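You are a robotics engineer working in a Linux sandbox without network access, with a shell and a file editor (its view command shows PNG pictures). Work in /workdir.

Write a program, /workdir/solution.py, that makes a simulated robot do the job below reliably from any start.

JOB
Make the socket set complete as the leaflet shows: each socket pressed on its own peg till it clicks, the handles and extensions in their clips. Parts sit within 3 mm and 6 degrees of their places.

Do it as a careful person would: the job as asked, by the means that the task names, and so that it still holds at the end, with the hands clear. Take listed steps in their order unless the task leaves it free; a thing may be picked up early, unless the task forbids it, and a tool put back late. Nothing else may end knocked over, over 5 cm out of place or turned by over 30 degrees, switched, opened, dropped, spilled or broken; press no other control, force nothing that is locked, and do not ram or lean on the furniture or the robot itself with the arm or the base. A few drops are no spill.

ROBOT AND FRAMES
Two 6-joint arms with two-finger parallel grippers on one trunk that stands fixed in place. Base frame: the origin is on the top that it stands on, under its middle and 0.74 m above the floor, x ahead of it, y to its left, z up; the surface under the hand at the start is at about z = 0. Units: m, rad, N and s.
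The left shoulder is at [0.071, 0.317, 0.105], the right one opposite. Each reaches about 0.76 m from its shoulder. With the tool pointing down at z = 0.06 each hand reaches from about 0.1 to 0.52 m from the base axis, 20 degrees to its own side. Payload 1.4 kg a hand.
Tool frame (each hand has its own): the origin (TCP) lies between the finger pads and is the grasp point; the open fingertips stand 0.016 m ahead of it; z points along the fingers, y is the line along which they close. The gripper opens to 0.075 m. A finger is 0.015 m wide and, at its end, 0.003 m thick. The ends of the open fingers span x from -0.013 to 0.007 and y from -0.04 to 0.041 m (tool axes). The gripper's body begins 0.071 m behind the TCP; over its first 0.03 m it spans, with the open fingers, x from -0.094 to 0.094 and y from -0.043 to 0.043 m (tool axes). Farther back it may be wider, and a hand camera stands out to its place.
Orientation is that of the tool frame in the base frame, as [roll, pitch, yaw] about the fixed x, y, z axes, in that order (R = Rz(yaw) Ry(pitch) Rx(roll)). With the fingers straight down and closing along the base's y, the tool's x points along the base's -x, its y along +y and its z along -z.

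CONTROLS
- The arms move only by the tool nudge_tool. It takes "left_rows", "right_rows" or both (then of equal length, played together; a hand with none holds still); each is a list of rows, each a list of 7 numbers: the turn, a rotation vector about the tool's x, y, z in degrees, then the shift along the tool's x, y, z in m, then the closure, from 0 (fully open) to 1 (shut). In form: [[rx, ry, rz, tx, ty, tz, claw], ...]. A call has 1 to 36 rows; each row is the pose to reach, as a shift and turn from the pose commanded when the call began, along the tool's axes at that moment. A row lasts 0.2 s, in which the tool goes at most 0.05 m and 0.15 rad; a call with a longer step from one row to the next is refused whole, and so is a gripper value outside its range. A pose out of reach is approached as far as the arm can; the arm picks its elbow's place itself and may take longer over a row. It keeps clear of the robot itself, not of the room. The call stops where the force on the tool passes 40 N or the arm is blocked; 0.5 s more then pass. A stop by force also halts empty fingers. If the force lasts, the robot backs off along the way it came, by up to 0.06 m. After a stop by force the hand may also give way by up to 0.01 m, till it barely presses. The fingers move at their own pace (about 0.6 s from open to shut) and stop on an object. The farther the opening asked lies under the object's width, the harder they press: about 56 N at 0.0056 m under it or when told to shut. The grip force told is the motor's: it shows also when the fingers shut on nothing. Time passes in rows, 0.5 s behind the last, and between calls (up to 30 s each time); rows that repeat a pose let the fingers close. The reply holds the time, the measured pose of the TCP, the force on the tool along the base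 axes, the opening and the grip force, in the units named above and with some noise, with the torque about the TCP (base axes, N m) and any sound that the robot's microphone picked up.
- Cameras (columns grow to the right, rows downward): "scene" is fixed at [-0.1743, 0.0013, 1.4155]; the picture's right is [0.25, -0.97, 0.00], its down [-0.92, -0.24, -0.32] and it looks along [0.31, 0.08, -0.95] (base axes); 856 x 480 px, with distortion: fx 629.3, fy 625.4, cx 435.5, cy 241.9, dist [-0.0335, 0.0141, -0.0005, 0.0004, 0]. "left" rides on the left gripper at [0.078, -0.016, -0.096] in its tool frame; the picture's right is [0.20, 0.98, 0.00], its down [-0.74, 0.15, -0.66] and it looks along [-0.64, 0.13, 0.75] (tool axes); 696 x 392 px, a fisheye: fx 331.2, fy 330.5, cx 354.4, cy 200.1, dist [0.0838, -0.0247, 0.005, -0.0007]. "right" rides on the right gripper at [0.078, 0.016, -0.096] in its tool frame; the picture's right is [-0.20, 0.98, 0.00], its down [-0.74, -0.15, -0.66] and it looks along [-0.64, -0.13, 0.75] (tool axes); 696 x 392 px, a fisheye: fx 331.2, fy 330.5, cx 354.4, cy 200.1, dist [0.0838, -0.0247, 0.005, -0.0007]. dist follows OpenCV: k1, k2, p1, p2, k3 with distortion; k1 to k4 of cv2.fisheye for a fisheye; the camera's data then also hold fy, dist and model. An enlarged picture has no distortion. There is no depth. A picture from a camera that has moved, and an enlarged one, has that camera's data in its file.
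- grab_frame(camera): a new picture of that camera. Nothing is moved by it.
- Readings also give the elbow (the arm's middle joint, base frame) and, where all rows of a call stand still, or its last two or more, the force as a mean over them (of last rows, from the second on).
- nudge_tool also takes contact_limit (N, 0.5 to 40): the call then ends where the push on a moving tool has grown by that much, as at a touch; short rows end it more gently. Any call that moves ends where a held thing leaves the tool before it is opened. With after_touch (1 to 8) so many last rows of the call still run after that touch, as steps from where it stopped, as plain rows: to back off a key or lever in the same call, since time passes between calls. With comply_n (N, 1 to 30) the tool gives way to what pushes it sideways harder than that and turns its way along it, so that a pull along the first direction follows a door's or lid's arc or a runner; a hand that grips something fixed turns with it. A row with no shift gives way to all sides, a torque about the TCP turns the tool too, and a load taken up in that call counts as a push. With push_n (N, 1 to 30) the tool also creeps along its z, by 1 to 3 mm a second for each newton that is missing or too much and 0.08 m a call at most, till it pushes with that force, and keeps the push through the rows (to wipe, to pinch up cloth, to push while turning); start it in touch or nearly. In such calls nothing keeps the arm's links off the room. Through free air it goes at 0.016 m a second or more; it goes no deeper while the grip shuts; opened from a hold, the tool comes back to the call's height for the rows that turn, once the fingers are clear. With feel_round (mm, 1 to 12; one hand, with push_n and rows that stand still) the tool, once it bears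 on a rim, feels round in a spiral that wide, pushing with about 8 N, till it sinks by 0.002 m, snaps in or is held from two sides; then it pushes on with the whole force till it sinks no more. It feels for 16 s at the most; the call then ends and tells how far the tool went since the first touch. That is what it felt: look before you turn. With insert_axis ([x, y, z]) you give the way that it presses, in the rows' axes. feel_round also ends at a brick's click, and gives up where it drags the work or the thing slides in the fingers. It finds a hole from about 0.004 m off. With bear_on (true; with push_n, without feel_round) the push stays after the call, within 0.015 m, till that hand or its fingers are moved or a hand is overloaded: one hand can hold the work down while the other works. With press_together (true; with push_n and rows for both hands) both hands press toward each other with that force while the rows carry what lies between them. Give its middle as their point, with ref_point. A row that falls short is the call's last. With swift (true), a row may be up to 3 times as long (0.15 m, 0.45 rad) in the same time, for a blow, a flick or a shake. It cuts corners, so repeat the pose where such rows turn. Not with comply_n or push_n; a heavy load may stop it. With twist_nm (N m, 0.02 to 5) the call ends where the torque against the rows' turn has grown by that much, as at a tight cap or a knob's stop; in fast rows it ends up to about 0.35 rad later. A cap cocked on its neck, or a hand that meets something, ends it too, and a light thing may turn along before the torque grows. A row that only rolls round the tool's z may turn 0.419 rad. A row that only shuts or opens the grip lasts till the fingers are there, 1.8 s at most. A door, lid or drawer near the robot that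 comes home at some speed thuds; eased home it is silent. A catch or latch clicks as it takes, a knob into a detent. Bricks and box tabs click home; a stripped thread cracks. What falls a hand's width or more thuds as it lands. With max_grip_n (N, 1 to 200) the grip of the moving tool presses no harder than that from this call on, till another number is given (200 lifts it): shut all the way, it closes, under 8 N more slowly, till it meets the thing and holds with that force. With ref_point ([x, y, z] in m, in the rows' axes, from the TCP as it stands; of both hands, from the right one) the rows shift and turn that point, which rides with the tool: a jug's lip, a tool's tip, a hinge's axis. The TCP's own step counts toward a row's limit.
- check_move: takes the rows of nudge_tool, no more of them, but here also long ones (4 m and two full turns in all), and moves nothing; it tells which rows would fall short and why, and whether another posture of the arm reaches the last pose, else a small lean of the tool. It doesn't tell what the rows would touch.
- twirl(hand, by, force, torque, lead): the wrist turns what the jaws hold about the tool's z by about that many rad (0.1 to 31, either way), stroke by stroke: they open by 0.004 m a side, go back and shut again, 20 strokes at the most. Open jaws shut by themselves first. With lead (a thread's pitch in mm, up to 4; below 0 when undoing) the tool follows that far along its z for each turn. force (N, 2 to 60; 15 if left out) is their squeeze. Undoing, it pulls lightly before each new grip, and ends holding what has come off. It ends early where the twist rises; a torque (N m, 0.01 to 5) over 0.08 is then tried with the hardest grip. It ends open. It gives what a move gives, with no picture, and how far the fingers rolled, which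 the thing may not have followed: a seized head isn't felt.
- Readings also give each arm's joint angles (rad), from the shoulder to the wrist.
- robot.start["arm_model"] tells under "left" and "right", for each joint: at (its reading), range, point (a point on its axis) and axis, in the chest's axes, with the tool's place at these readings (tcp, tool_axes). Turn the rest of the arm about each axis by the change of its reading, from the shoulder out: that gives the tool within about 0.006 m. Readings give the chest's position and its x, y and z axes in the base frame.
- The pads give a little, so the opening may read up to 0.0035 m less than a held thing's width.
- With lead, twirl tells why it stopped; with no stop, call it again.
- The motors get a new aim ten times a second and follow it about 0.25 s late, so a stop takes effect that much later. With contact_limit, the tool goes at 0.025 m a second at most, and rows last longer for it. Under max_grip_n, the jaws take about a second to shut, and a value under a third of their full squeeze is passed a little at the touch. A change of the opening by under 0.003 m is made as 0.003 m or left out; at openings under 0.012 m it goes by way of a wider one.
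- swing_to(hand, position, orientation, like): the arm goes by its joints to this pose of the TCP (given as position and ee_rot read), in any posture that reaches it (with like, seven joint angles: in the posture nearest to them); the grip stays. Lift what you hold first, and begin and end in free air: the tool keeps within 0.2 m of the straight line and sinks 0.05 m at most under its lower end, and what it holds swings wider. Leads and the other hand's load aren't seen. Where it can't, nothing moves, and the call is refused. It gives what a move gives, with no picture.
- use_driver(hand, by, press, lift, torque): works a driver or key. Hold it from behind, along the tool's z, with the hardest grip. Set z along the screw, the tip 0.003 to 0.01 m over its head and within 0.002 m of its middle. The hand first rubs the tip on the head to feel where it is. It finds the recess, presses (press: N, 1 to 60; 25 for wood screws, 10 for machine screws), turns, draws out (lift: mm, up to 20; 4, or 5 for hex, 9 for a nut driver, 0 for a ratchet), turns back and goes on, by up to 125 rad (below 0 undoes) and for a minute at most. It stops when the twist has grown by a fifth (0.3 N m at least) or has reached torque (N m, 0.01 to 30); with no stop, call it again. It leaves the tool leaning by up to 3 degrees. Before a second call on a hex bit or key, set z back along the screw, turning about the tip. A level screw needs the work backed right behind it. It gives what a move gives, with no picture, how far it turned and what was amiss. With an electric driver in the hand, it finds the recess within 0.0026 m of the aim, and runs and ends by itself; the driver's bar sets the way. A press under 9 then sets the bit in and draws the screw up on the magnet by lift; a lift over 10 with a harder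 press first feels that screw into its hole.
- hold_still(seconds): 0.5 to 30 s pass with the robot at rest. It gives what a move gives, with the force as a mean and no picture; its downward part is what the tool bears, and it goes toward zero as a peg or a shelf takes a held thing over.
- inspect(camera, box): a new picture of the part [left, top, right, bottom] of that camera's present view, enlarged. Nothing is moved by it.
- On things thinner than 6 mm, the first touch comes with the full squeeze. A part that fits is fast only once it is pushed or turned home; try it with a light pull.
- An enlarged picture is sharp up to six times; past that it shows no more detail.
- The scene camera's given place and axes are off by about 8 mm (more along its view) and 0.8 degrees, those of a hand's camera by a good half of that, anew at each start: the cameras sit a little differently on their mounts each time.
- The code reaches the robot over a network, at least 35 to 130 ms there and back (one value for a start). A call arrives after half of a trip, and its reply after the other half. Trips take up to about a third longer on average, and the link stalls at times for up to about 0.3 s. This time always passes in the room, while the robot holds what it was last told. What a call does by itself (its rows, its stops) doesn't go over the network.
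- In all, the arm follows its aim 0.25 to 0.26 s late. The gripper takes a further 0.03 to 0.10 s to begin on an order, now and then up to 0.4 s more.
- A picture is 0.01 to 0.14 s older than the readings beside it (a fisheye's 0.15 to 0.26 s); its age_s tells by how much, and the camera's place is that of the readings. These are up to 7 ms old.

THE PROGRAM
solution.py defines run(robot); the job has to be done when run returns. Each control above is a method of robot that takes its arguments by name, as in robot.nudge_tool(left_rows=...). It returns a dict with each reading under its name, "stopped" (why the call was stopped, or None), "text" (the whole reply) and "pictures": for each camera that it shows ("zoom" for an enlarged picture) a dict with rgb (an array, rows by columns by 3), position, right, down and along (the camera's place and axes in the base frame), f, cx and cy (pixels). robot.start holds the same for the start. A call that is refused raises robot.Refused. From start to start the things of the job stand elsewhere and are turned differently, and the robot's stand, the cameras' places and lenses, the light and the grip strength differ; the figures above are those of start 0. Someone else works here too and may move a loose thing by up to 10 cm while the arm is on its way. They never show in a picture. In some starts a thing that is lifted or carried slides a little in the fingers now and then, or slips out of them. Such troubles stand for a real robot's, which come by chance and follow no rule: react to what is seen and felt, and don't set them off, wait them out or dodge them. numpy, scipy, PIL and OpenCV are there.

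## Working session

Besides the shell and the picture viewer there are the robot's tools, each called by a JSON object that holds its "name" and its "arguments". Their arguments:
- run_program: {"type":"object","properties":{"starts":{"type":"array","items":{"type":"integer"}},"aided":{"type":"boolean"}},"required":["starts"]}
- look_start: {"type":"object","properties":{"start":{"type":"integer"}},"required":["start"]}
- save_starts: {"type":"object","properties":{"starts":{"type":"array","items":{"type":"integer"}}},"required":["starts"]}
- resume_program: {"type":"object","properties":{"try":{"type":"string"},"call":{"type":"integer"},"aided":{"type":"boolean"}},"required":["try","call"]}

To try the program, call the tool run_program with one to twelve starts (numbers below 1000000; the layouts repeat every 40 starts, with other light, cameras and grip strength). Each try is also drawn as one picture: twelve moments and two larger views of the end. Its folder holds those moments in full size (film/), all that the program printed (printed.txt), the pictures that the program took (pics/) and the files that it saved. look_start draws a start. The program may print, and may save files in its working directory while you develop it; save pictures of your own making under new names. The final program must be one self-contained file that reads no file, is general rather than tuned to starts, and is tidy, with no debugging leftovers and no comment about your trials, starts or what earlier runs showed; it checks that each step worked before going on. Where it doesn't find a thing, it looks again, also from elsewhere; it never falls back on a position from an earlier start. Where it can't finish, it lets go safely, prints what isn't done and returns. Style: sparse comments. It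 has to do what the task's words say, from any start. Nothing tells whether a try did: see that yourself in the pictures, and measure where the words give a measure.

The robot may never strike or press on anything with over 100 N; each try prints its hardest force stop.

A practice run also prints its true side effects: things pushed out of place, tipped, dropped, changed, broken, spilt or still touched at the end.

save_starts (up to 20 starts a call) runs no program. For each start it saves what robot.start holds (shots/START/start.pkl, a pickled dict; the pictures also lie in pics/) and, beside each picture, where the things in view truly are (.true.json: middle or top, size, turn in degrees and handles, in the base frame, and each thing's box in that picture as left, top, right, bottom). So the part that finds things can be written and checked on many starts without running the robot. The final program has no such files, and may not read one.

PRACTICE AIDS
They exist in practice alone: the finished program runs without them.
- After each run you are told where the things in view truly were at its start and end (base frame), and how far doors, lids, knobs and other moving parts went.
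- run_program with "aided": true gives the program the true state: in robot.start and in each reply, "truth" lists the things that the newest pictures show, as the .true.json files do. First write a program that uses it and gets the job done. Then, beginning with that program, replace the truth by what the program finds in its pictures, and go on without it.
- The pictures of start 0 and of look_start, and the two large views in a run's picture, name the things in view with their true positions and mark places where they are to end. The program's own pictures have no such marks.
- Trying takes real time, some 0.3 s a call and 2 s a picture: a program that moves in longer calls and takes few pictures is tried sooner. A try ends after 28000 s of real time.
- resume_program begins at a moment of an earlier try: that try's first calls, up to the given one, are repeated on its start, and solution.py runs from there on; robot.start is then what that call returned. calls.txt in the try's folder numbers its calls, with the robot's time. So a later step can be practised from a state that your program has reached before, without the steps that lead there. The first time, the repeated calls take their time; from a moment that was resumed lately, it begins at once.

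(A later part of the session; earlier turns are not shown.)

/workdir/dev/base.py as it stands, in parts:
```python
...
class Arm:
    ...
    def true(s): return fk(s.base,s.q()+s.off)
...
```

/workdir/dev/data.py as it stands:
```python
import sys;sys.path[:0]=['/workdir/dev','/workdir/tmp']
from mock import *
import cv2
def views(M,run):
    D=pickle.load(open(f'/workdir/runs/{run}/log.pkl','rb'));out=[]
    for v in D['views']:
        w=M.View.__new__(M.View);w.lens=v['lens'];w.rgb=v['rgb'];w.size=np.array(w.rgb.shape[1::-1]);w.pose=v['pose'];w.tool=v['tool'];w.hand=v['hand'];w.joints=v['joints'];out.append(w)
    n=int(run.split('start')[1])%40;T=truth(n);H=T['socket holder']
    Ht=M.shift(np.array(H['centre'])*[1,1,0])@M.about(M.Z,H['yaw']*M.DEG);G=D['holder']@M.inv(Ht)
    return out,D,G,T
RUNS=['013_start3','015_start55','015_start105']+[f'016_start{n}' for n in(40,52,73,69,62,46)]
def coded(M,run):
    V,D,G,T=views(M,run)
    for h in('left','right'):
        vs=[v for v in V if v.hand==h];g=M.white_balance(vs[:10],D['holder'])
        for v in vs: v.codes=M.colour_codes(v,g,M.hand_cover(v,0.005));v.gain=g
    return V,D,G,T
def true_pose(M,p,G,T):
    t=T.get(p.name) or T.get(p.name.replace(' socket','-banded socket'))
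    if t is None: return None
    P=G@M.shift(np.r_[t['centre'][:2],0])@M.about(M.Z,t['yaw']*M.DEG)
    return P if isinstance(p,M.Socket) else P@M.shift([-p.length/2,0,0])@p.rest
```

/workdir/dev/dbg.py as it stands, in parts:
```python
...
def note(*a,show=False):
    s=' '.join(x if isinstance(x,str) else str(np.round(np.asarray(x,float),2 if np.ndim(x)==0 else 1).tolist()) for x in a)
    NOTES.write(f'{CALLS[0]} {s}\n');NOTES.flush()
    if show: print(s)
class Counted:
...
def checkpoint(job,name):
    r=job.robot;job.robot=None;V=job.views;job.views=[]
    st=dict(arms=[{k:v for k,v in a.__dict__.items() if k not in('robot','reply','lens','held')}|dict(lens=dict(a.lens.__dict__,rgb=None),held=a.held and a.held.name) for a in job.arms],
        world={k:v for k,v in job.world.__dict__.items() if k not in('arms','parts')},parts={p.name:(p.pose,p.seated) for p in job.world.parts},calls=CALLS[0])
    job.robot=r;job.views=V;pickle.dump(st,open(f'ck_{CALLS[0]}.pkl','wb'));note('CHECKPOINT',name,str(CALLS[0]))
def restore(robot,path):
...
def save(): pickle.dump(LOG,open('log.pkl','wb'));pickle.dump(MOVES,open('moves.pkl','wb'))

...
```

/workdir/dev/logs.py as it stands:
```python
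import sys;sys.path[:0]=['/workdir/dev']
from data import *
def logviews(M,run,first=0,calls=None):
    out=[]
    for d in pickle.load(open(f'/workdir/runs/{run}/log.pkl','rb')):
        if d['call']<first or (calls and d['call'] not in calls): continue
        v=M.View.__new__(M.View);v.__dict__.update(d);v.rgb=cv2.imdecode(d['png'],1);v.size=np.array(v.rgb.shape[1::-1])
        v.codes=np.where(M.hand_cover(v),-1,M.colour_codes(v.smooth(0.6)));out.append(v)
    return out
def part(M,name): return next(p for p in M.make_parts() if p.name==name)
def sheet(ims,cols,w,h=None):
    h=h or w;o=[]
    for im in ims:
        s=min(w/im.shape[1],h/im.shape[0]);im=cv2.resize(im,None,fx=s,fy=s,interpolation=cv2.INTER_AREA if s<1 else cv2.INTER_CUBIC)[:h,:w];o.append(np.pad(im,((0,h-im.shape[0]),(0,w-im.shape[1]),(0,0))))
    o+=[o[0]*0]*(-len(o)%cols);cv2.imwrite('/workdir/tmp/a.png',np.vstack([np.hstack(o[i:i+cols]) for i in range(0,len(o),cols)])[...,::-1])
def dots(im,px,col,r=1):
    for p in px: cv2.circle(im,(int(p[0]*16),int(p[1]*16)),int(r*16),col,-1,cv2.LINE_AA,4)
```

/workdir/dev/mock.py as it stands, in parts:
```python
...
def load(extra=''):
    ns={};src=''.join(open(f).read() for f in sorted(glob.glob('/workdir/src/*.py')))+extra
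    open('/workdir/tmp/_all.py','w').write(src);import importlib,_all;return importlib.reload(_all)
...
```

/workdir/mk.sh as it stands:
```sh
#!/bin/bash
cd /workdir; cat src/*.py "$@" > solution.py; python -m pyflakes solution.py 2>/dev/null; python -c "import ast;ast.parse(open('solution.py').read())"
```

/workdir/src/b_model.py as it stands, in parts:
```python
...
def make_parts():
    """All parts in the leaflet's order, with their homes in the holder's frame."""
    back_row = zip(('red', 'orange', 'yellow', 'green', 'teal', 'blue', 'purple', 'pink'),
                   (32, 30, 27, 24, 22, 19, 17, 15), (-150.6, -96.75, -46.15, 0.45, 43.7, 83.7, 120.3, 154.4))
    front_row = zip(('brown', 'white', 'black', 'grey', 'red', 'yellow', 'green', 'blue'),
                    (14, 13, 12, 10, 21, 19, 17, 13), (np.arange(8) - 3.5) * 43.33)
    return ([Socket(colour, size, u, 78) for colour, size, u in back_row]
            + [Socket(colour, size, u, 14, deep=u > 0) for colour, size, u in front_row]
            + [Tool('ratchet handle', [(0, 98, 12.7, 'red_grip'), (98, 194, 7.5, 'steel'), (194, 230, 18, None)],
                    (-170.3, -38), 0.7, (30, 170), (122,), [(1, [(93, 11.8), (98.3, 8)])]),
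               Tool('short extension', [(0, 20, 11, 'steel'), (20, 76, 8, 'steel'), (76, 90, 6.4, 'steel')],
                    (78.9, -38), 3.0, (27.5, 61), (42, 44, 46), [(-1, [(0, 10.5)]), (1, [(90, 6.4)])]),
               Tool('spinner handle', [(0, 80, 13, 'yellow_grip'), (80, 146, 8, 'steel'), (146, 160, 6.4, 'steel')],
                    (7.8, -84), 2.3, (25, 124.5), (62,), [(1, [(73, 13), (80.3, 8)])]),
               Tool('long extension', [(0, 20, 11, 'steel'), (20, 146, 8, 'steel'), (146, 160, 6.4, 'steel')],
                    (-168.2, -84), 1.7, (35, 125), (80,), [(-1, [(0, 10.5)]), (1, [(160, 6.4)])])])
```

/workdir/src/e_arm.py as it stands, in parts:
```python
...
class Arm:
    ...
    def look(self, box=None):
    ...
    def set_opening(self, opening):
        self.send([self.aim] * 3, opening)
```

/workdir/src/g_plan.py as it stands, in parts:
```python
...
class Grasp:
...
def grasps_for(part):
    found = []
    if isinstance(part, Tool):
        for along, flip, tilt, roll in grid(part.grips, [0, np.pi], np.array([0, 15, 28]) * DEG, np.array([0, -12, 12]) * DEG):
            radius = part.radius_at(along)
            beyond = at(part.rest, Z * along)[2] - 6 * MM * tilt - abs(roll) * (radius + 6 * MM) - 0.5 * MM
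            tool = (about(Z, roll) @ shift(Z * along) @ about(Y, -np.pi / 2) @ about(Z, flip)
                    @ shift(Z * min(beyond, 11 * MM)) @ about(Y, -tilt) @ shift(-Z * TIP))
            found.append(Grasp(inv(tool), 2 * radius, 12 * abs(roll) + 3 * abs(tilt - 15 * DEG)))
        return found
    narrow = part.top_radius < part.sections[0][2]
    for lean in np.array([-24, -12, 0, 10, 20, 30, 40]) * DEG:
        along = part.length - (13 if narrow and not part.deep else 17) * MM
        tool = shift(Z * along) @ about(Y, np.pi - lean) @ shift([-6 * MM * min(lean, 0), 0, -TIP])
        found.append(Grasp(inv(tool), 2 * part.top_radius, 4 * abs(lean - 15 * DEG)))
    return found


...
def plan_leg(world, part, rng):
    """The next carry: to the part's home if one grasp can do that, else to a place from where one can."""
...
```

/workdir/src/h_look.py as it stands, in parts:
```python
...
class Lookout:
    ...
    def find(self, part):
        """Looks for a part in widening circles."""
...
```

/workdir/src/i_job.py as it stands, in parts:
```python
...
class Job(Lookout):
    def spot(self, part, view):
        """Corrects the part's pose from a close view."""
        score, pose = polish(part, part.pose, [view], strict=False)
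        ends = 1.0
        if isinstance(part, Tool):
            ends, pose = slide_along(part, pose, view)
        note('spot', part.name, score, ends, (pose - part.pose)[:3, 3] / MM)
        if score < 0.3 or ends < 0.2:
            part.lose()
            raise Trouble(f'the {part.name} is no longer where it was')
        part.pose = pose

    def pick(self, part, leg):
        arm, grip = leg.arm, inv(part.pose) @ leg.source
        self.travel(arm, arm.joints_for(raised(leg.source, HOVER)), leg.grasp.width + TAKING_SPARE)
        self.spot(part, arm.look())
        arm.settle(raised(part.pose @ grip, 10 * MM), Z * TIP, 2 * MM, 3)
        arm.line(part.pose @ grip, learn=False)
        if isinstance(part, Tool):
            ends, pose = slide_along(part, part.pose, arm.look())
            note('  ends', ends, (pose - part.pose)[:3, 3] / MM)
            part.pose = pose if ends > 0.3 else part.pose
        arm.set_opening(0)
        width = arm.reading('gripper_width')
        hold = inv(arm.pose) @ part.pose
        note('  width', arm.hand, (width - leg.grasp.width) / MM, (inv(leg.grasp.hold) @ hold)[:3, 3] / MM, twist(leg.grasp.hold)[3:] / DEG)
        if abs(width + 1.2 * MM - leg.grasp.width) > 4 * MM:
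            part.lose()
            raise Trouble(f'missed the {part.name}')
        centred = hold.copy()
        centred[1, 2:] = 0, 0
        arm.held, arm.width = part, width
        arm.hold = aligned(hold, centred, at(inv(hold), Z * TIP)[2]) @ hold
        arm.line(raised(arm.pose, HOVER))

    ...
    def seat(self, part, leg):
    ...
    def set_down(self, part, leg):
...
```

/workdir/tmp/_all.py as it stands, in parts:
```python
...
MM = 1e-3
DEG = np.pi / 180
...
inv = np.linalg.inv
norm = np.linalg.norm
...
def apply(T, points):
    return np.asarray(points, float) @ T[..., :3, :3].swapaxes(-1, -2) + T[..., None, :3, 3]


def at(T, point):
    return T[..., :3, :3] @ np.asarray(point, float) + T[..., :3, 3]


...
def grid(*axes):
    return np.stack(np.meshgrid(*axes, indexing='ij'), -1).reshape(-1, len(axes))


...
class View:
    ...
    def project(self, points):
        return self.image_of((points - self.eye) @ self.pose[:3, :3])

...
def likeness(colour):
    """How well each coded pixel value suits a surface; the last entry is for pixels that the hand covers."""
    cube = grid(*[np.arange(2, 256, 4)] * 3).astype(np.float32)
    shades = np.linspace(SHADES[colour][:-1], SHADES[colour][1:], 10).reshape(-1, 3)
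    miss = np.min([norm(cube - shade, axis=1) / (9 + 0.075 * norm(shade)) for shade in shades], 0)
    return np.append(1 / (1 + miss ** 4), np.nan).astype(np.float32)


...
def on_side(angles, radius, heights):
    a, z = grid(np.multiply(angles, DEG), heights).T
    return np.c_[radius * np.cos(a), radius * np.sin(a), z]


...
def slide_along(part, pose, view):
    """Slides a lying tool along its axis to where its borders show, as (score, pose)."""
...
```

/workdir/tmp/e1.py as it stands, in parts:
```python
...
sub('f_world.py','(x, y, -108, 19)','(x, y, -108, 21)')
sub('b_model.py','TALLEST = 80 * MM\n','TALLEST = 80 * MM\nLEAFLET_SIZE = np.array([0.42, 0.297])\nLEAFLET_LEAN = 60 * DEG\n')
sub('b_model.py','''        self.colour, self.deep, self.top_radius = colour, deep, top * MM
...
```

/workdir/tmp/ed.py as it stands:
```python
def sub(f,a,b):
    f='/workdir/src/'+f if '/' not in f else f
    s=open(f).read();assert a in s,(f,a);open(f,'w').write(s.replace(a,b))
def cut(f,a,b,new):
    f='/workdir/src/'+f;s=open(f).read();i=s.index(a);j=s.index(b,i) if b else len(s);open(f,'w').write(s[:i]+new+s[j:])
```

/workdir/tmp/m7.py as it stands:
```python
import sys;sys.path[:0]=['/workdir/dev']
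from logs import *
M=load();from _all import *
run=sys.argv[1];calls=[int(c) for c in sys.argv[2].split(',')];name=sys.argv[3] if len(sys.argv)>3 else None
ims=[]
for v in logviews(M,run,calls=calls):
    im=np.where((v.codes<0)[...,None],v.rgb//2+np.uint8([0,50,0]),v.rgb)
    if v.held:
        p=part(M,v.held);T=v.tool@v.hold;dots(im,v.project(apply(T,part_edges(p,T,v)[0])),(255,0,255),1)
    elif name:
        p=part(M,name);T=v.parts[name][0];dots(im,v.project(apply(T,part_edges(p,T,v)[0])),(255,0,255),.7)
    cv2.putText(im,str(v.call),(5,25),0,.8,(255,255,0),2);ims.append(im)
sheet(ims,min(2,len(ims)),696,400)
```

```bash
cd /workdir && cat > tmp/t9.py <<'E'
import sys;sys.path[:0]=['/workdir/dev']
from logs import *
M=load();from _all import *
ims=[]
for run,c,name in (('029_start73',249,'spinner handle'),('029_start73',185,'short extension'),('029_start73',327,'long extension'),('029_start73',324,'long extension')):
    v=logviews(M,run,calls=[c])[0];p=part(M,name);T=v.parts[name][0]
    s2,Q=slide_along(p,T,v);print(name,s2,((inv(T)@Q)[:3,3]/MM).round(1),at(inv(T),v.eye)/MM)
    L=np.nan_to_num(likeness(p.key[3])[v.codes],nan=.3)
    for im in (v.rgb,np.uint8(np.dstack([L]*3)*255)):
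        im=cv2.resize(im[:,270:430],None,fx=2,fy=2,interpolation=0)
        for w,cs in p.borders:
            for z,r in cs: dots(im,(v.project(apply(T,on_side(np.linspace(-40,40,5),r,[z])))-[270,0]+.5)*2,(0,255,255),1.5)
        ims.append(im)
sheet(ims,8,180,440)
E
python tmp/t9.py
```

```text
spinner handle 0.4626140206441659 [-0.   0.  -7.5] [100.17224234  15.71125631 -10.54504491]
short extension 0.41957130898370315 [ 0.   0.  -0.5] [ 88.46493994  15.32731993 154.26633439]
long extension 0.10463531592489268 [0.  0.  1.3] [ 86.84107185 -14.38049052 -28.8117326 ]
long extension 0.4067611456216776 [-0.   0.  -1.3] [128.90253669 -16.47664224 -32.57855994]
```

View /workdir/tmp/a.png

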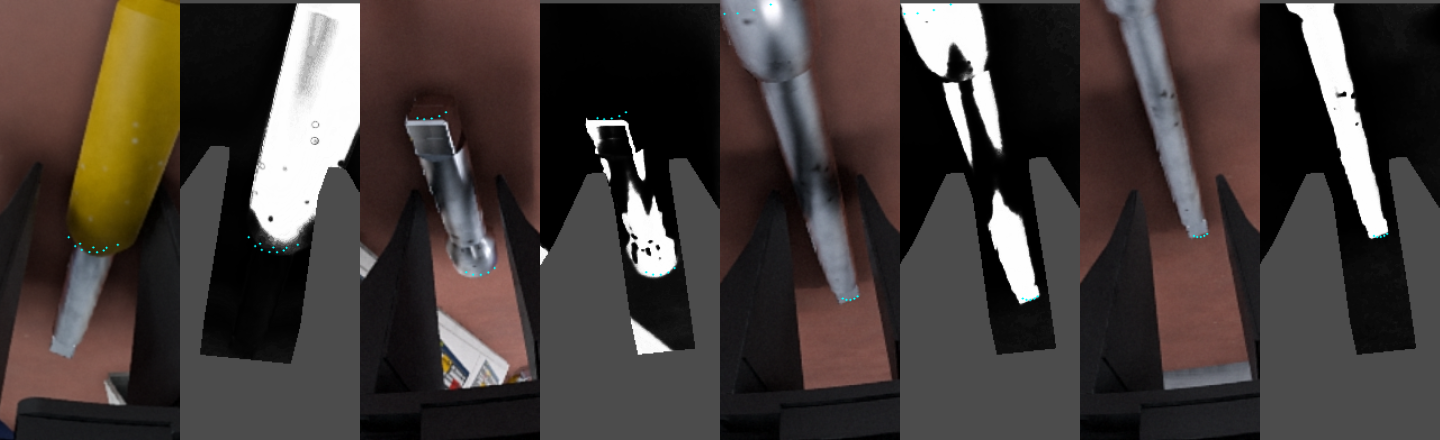

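```bash
cd /workdir && python - <<'E'
import sys;sys.path.insert(0,'tmp')
from ed import *
cut('i_job.py',"        if isinstance(part, Tool):\n            ends, pose = slide_along(part, part.pose, arm.look())","        arm.set_opening(0)","")
sub('b_model.py',"(35, 125), (80,),","(35, 125), (64, 94),")
sub('g_plan.py',"""            found.append(Grasp(inv(tool), 2 * radius, 12 * abs(roll) + 3 * abs(tilt - 15 * DEG)))
""","""            in_view = any(-0.035 < at(inv(tool), Z * corners[0, 0])[0] < 0.07 for _, corners in part.borders)
            found.append(Grasp(inv(tool), 2 * radius, 12 * abs(roll) + 3 * abs(tilt - 15 * DEG) + 3 * (not in_view)))
""")
E
cat > dev/x1.py <<'E'
def run(robot):
    t=time.time();robot=Counted(robot)
    try:
        job=restore(robot,'/workdir/runs/022_start73/ck_113.pkl');w=job.world
        for k,part in enumerate(w.parts[16:]):
            for _ in range(3):
                if part.seated: break
                if part.pose is None: job.find(part)
                leg=plan_leg(w,part,job.rng)
                try:
                    job.pick(part,leg)
                    if leg.rest is not None: job.set_down(part,leg);continue
                    job.seat(part,leg)
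                except Trouble as e:
                    note(str(e))
                    if leg.arm.held: leg.rest,leg.target=part.pose,leg.source;job.set_down(part,leg);break
            checkpoint(job,part.name)
    except Exception: print(traceback.format_exc()[-500:])
    save();print('real',time.time()-t)
E
./mk.sh dev/dbg.py dev/x1.py
```

```text
(no output)
```

{"name": "resume_program", "arguments": {"try": "022_start73", "call": 113, "aided": true}}

```text
start 73: the program ran to its end; ended at 449 s after 172 calls; force stops 0; side effects: none; picture: runs/030_start73/film.png
truly, at the start (base frame, m): socket holder middle [0.267, 0.081, 0.018], turned -85.0 degrees; ratchet handle middle [0.305, 0.546, 0.017], turned 2.0 degrees; short extension middle [0.426, -0.207, 0.01], turned -97.0 degrees; long extension middle [0.312, -0.335, 0.009], turned 0.0 degrees; spinner handle middle [0.483, 0.327, 0.013], turned -108.0 degrees; red-banded socket middle [0.154, 0.337, 0.021], turned -78.0 degrees; orange-banded socket middle [0.115, -0.16, 0.021], turned 26.0 degrees; yellow-banded socket middle [0.221, 0.313, 0.021], turned 80.0 degrees; green-banded socket middle [0.281, -0.234, 0.021], turned 95.0 degrees; teal-banded socket middle [0.453, 0.485, 0.019], turned -106.0 degrees; blue-banded socket middle [0.178, -0.164, 0.019], turned -95.0 degrees; purple-banded socket middle [0.24, 0.48, 0.019], turned -5.0 degrees; pink-banded socket middle [0.371, -0.164, 0.019], turned 126.0 degrees; brown-banded socket middle [0.309, 0.415, 0.019], turned -20.0 degrees; white-banded socket middle [0.181, -0.256, 0.019], turned -55.0 degrees; black-banded socket middle [0.196, 0.447, 0.019], turned 127.0 degrees
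truly, at the end (base frame, m): socket holder middle [0.267, 0.081, 0.018], turned -85.0 degrees; ratchet handle middle [0.306, 0.55, 0.017], turned 1.0 degrees; short extension middle [0.423, -0.208, 0.01], turned -96.0 degrees; long extension middle [0.345, -0.294, 0.009], turned 100.0 degrees; spinner handle middle [0.482, 0.328, 0.013], turned -107.0 degrees; red-banded socket middle [0.154, 0.337, 0.021], turned -78.0 degrees; orange-banded socket middle [0.115, -0.16, 0.021], turned 26.0 degrees; yellow-banded socket middle [0.221, 0.313, 0.021], turned 80.0 degrees; green-banded socket middle [0.281, -0.234, 0.021], turned 95.0 degrees; teal-banded socket middle [0.453, 0.485, 0.019], turned -106.0 degrees; blue-banded socket middle [0.178, -0.164, 0.019], turned -95.0 degrees; purple-banded socket middle [0.24, 0.48, 0.019], turned -5.0 degrees; pink-banded socket middle [0.371, -0.164, 0.019], turned 126.0 degrees; brown-banded socket middle [0.309, 0.415, 0.019], turned -20.0 degrees; white-banded socket middle [0.181, -0.256, 0.019], turned -55.0 degrees; black-banded socket middle [0.196, 0.447, 0.019], turned 127.0 degrees
real 124.6441719532013
```

```bash
cd /workdir && cut -c1-200 runs/030_start73/notes.txt | head -150
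```

```text
116 spot ratchet handle 0.78 0.77 [2.3, -2.5, 0.0]
117      in [1.3, -0.4, -0.1]
119   width left -0.6 [-0.7, -0.1, 0.2] [109.6, 0.0, -142.8]
123    holder 0.0 782.0 0.74 [0.0, 1.0, -0.1]
123    VS est [2.6, 0.5, 22.9] true [0.8, 0.6, 31.0] tilt 0.0 yaw -86.0
124      in [-0.4, -0.2, -0.9]
125   down [0.2, -0.8, 0.9] [-0.1, 0.7, -2.0]
126   push 10.0 [0.2, -0.3, 0.3] [1.8, -0.6, 15.4]
127   push 18.0 [-0.5, 1.9, -3.0] [1.0, 1.2, 25.3]
128   push 25.0 [-3.0, 2.1, -5.8] [1.1, 2.0, 30.4]
130    holder 0.0 706.0 0.74 [-0.7, 0.1, 0.1]
130    VS est [1.2, -0.9, -2.9] true [-0.4, -2.3, 7.0] tilt 13.0 yaw -85.0
133    holder 0.0 775.0 0.75 [1.3, -0.1, 0.9]
133    VS est [-1.1, 1.0, 21.4] true [-3.2, -0.0, 31.0] tilt 13.0 yaw -84.0
134      in [-0.4, 0.3, 0.8]
135   down [1.2, -1.6, 2.8] [-0.5, -0.2, 1.3]
136   push 10.0 [1.3, -0.2, -1.7] [0.7, -2.3, 12.4]
137   push 18.0 [1.1, 1.0, -2.8] [-1.0, 0.6, 22.2]
138   push 25.0 [-1.6, 2.4, -5.7] [1.2, 0.4, 29.9]
140    holder 0.0 689.0 0.72 [-0.9, -0.3, 0.1]
140    VS est [1.1, -0.1, -3.1] true [-0.3, -1.3, 7.0] tilt 15.0 yaw -85.0
143    holder 0.0 783.0 0.76 [-0.8, 1.0, -0.3]
143    VS est [0.7, -1.2, 22.5] true [-0.4, -2.3, 33.0] tilt 14.0 yaw -84.0
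144      in [-1.0, -0.3, -0.6]
145   down [-1.1, -0.3, -1.7] [-0.9, -0.6, -0.6]
146   push 10.0 [-0.8, 0.4, -3.1] [0.1, -1.5, 16.4]
147   push 18.0 [-2.8, 1.1, -5.9] [0.8, 0.9, 24.4]
148   push 25.0 [-3.1, 3.1, -7.0] [1.0, -0.3, 33.0]
150    holder 0.0 667.0 0.7 [-0.4, -1.8, -0.0]
150    VS est [1.2, -0.2, -3.3] true [-0.3, -1.3, 7.0] tilt 15.0 yaw -85.0
151 the ratchet handle does not click home
153      in [0.1, -0.5, -0.4]
156 CHECKPOINT ratchet handle 156
160 spot short extension 0.86 0.83 [0.7, 2.3, 0.0]
161      in [-0.2, 0.3, 0.3]
163   width right -1.2 [-0.4, -1.2, 0.6] [0.0, 105.0, 0.0]
167    holder 0.0 777.0 0.74 [-1.4, -0.7, 0.5]
167    VS est [1.8, -3.2, 21.7] true [2.2, -1.1, 25.0] tilt 10.0 yaw -85.0
168      in [-0.9, 0.1, 0.3]
169   down [-0.8, -0.7, 0.7] [-0.9, -0.1, 2.1]
170   push 10.0 [-1.0, -1.1, -1.1] [-1.4, 0.4, 16.4]
171   push 18.0 [-1.6, -2.7, -6.6] [-1.3, 3.2, 26.5]
172   push 25.0 [-1.8, -3.2, -8.6] [-0.1, 1.9, 36.0]
174    holder 0.0 689.0 0.7 [-0.4, -1.0, 0.2]
174    VS est [-0.8, -0.3, -2.0] true [0.4, 1.0, 3.0] tilt 15.0 yaw -86.0
177    holder 0.0 762.0 0.73 [-0.0, -0.3, 0.2]
177    VS est [1.0, -0.3, 19.4] true [2.3, 0.9, 24.0] tilt 14.0 yaw -84.0
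178      in [0.7, 0.1, 0.1]
179   down [-0.5, 0.0, 2.2] [0.0, -0.5, 1.6]
180   push 10.0 [-0.5, 1.0, -2.5] [1.8, 0.5, 16.0]
181   push 18.0 [-1.3, -2.5, -7.4] [0.6, 1.9, 25.3]
182   push 25.0 [-1.6, -3.1, -8.7] [1.4, 3.1, 35.3]
184    holder 0.0 686.0 0.7 [0.6, -1.6, -0.2]
184    VS est [-0.7, -0.5, -2.2] true [0.4, 1.0, 3.0] tilt 15.0 yaw -86.0
187    holder 0.0 766.0 0.73 [-1.3, 0.4, -0.1]
187    VS est [0.8, -0.1, 21.3] true [1.4, 1.9, 26.0] tilt 15.0 yaw -85.0
188      in [0.5, -0.6, 0.0]
189   down [-0.3, 1.2, 1.0] [0.9, 0.0, 2.9]
190   push 10.0 [-0.8, -0.8, -3.1] [1.8, 2.0, 16.2]
191   push 18.0 [-1.8, -3.0, -7.6] [1.1, 0.7, 26.1]
192   push 25.0 [-2.3, -3.4, -9.1] [0.8, 1.7, 35.4]
194    holder 0.0 672.0 0.69 [-0.2, -0.1, 0.1]
194    VS est [-0.6, -0.9, -2.4] true [0.3, 0.0, 3.0] tilt 15.0 yaw -86.0
195 the short extension does not click home
197      in [0.5, -1.9, 0.7]
200 CHECKPOINT short extension 200
204 spot spinner handle 0.81 0.75 [-0.1, 0.1, 0.0]
205      in [-2.2, 1.0, -0.6]
206      in [-0.5, 0.8, -0.9]
208   width left -1.5 [1.2, -0.4, -0.4] [127.3, 0.0, -127.3]
212    holder 0.0 717.0 0.8 [-1.2, 1.4, -0.6]
212    VS est [0.6, -1.1, 23.2] true [-2.8, 0.3, 25.0] tilt 16.0 yaw -85.0
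213      in [1.5, -1.0, 0.3]
214      in [1.6, -0.8, -0.6]
215      in [1.4, 0.5, -1.8]
216      in [1.9, -2.2, 0.4]
217      in [-0.9, 1.0, -1.3]
218      in [-1.3, -0.4, -0.8]
219   down [-0.4, -2.8, 1.5] [0.6, -0.5, 1.6]
220   push 10.0 [-0.2, -1.9, 0.1] [2.4, -2.7, 17.5]
221   push 18.0 [-1.1, 0.1, -1.7] [2.0, -3.3, 27.3]
222   push 25.0 [-2.2, 0.9, -5.1] [0.7, -1.8, 32.4]
224    holder 0.0 623.0 0.78 [-0.9, 0.1, -0.7]
224    VS est [3.6, 0.1, 1.1] true [-0.8, 0.1, 3.0] tilt 16.0 yaw -86.0
227    holder 0.0 678.0 0.78 [-1.1, 1.0, -0.4]
227    VS est [2.7, -0.8, 19.8] true [-0.9, -0.9, 21.0] tilt 16.0 yaw -85.0
228      in [0.2, -1.6, 1.0]
229      in [0.2, -0.8, -0.1]
230   down [0.6, -3.6, 1.2] [-1.3, -1.9, 2.8]
231   push 10.0 [-0.2, -2.2, 0.8] [-0.4, -2.1, 17.4]
232   push 18.0 [0.4, 0.3, -0.7] [-1.0, -1.7, 26.5]
233   push 25.0 [-0.2, 1.4, -4.3] [-0.6, -5.5, 34.5]
235    holder 0.0 620.0 0.77 [-0.8, 1.0, -0.4]
235    VS est [3.6, 0.8, 1.9] true [-0.7, 1.1, 3.0] tilt 16.0 yaw -85.0
238    holder 0.0 697.0 0.78 [-0.8, 0.3, 0.1]
238    VS est [-0.1, -0.5, 20.0] true [-3.8, 0.4, 20.0] tilt 16.0 yaw -86.0
239      in [-0.1, 0.4, -1.6]
240   down [0.7, -3.4, 2.4] [0.3, -1.1, 3.6]
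241   push 10.0 [0.1, -2.8, 1.4] [1.7, -3.2, 17.4]
242   push 18.0 [0.4, 0.2, -0.2] [2.3, -5.2, 26.4]
243   push 25.0 [0.0, 1.2, -3.6] [1.2, -5.7, 34.2]
245    holder 0.0 620.0 0.77 [-0.5, 0.5, -0.0]
245    VS est [3.7, 0.4, 2.3] true [-0.8, 0.1, 3.0] tilt 16.0 yaw -84.0
246 the spinner handle does not click home
248      in [-1.6, 1.6, 0.7]
251 CHECKPOINT spinner handle 251
255 spot long extension 0.83 0.71 [-0.0, 0.6, 0.1]
256      in [-0.4, -0.1, -0.5]
258   width right -1.0 [2.1, -0.1, -1.4] [109.6, 0.0, -142.8]
261      in [2.4, 0.4, 1.4]
267 spot long extension 0.84 0.15 [-0.3, -5.1, 0.1]
267 the long extension is no longer where it was
269    holder 0.0 0.0 0.0 [-0.0, 0.0, 0.0]
271    holder 0.0 225.0 0.73 [-1.1, 1.2, 0.9]
273    holder 0.0 10.0 0.62 [-1.1, -0.1, -0.2]
275    holder 0.0 1076.0 0.65 [-1.5, -0.1, 0.7]
277    holder 0.0 985.0 0.58 [-1.5, -0.3, -0.9]
279    holder 0.0 1094.0 0.54 [-1.1, 0.6, -0.5]
281    holder 0.0 789.0 0.43 [-0.1, -0.6, -0.2]
283    holder 0.0 867.0 0.75 [-0.1, 1.2, -0.2]
283   identify long extension [8.9, 7.2]
285 spot long extension 0.84 0.15 [-1.1, -3.6, 0.0]
285 the long extension is no longer where it was
285 CHECKPOINT long extension 285
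```

```bash
cd /workdir && ls; ls shots | head -5; ls shots/0 shots/0/pics start0 start0/pics 2>/dev/null | head -40; python - <<'E'
import json,glob,collections
names=collections.Counter();keys=set()
for f in glob.glob('shots/*/pics/*.true.json'):
    d=json.load(open(f));d=d if isinstance(d,list) else d.get('things',d)
    for t in d: names[t['name']]+=1;keys|=set(t)
print(dict(names),keys)
E
python tmp/m7.py 030_start73 130,174,224,267 'long extension'
```

```text
dev
mk.sh
pics
runs
shots
solution.py
src
start0
tmp
0
1
10
11
12
shots/0:
pics
start.pkl

shots/0/pics:
000_left.json
000_left.png
000_left.true.json
000_right.json
000_right.png
000_right.true.json
000_scene.json
000_scene.png
000_scene.true.json

start0:
pics

start0/pics:
000_left.json
000_left.png
000_right.json
000_right.png
000_scene.json
000_scene.png
{'socket holder': 120, 'ratchet handle': 120, 'short extension': 120, 'long extension': 120, 'spinner handle': 120, 'red-banded socket': 111, 'orange-banded socket': 117, 'yellow-banded socket': 120, 'green-banded socket': 120, 'teal-banded socket': 120, 'blue-banded socket': 114, 'purple-banded socket': 120, 'pink-banded socket': 120, 'brown-banded socket': 120, 'white-banded socket': 120, 'black-banded socket': 120, 'grey-banded socket': 15, 'red-banded deep socket': 3} {'centre', 'name', 'tilt', 'size', 'box', 'foot_top_z', 'yaw'}
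```

View /workdir/tmp/a.png

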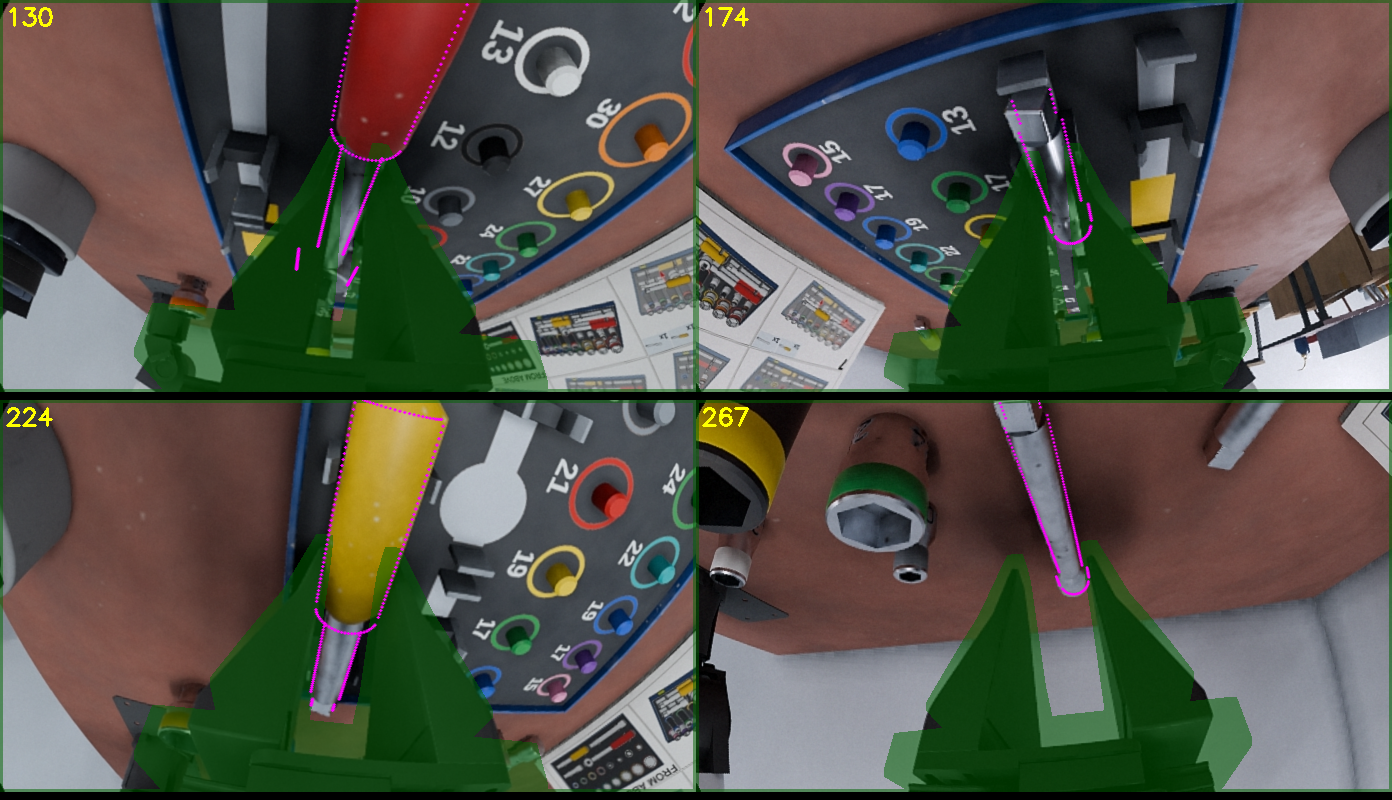

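```bash
cd /workdir && cat > tmp/c5.py <<'E'
import sys;sys.path[:0]=['/workdir/dev']
from logs import *
M=load();from _all import *
V={v.call:v for v in logviews(M,'027_start73')};ims=[]
for c,u,vv,r in ((117,-133.2,-84,8.3),(117,-140.3,-38,13.4),(123,-43.2,-84,8.3),(123,-.3,-38,7.8),(126,32.8,-84,13.4),(138,106.4,-38,8.3)):
    v=V[c];H=v.holder;px=v.project(at(H,np.array([u,vv,24])*MM));h=int(22*MM*v.lens['f']/norm(v.eye-at(H,np.array([u,vv,24])*MM)));x,y=px.astype(int)-h
    im=np.pad((255*(v.rgb/255.)**0.55).astype(np.uint8),((300,300),(300,300),(0,0)))[y+300:y+300+2*h,x+300:x+300+2*h];s=460/(2*h);im=cv2.resize(im,(460,460),interpolation=cv2.INTER_CUBIC)
    for z,col in ((12,(255,255,0)),(20,(255,0,255)),(23,(0,255,255)),(35,(0,255,0))):
        dots(im,(v.project(apply(H,grid([u-4,u+4],[vv-r,vv+r] if z<30 else [vv-r-4.3,vv+r+4.3],[z])*MM))-[x,y]+.5)*s,col,2.5)
    ims.append(im[::-1,::-1])
sheet(ims,3,460)
E
python tmp/c5.py
```

```text
(no output)
```

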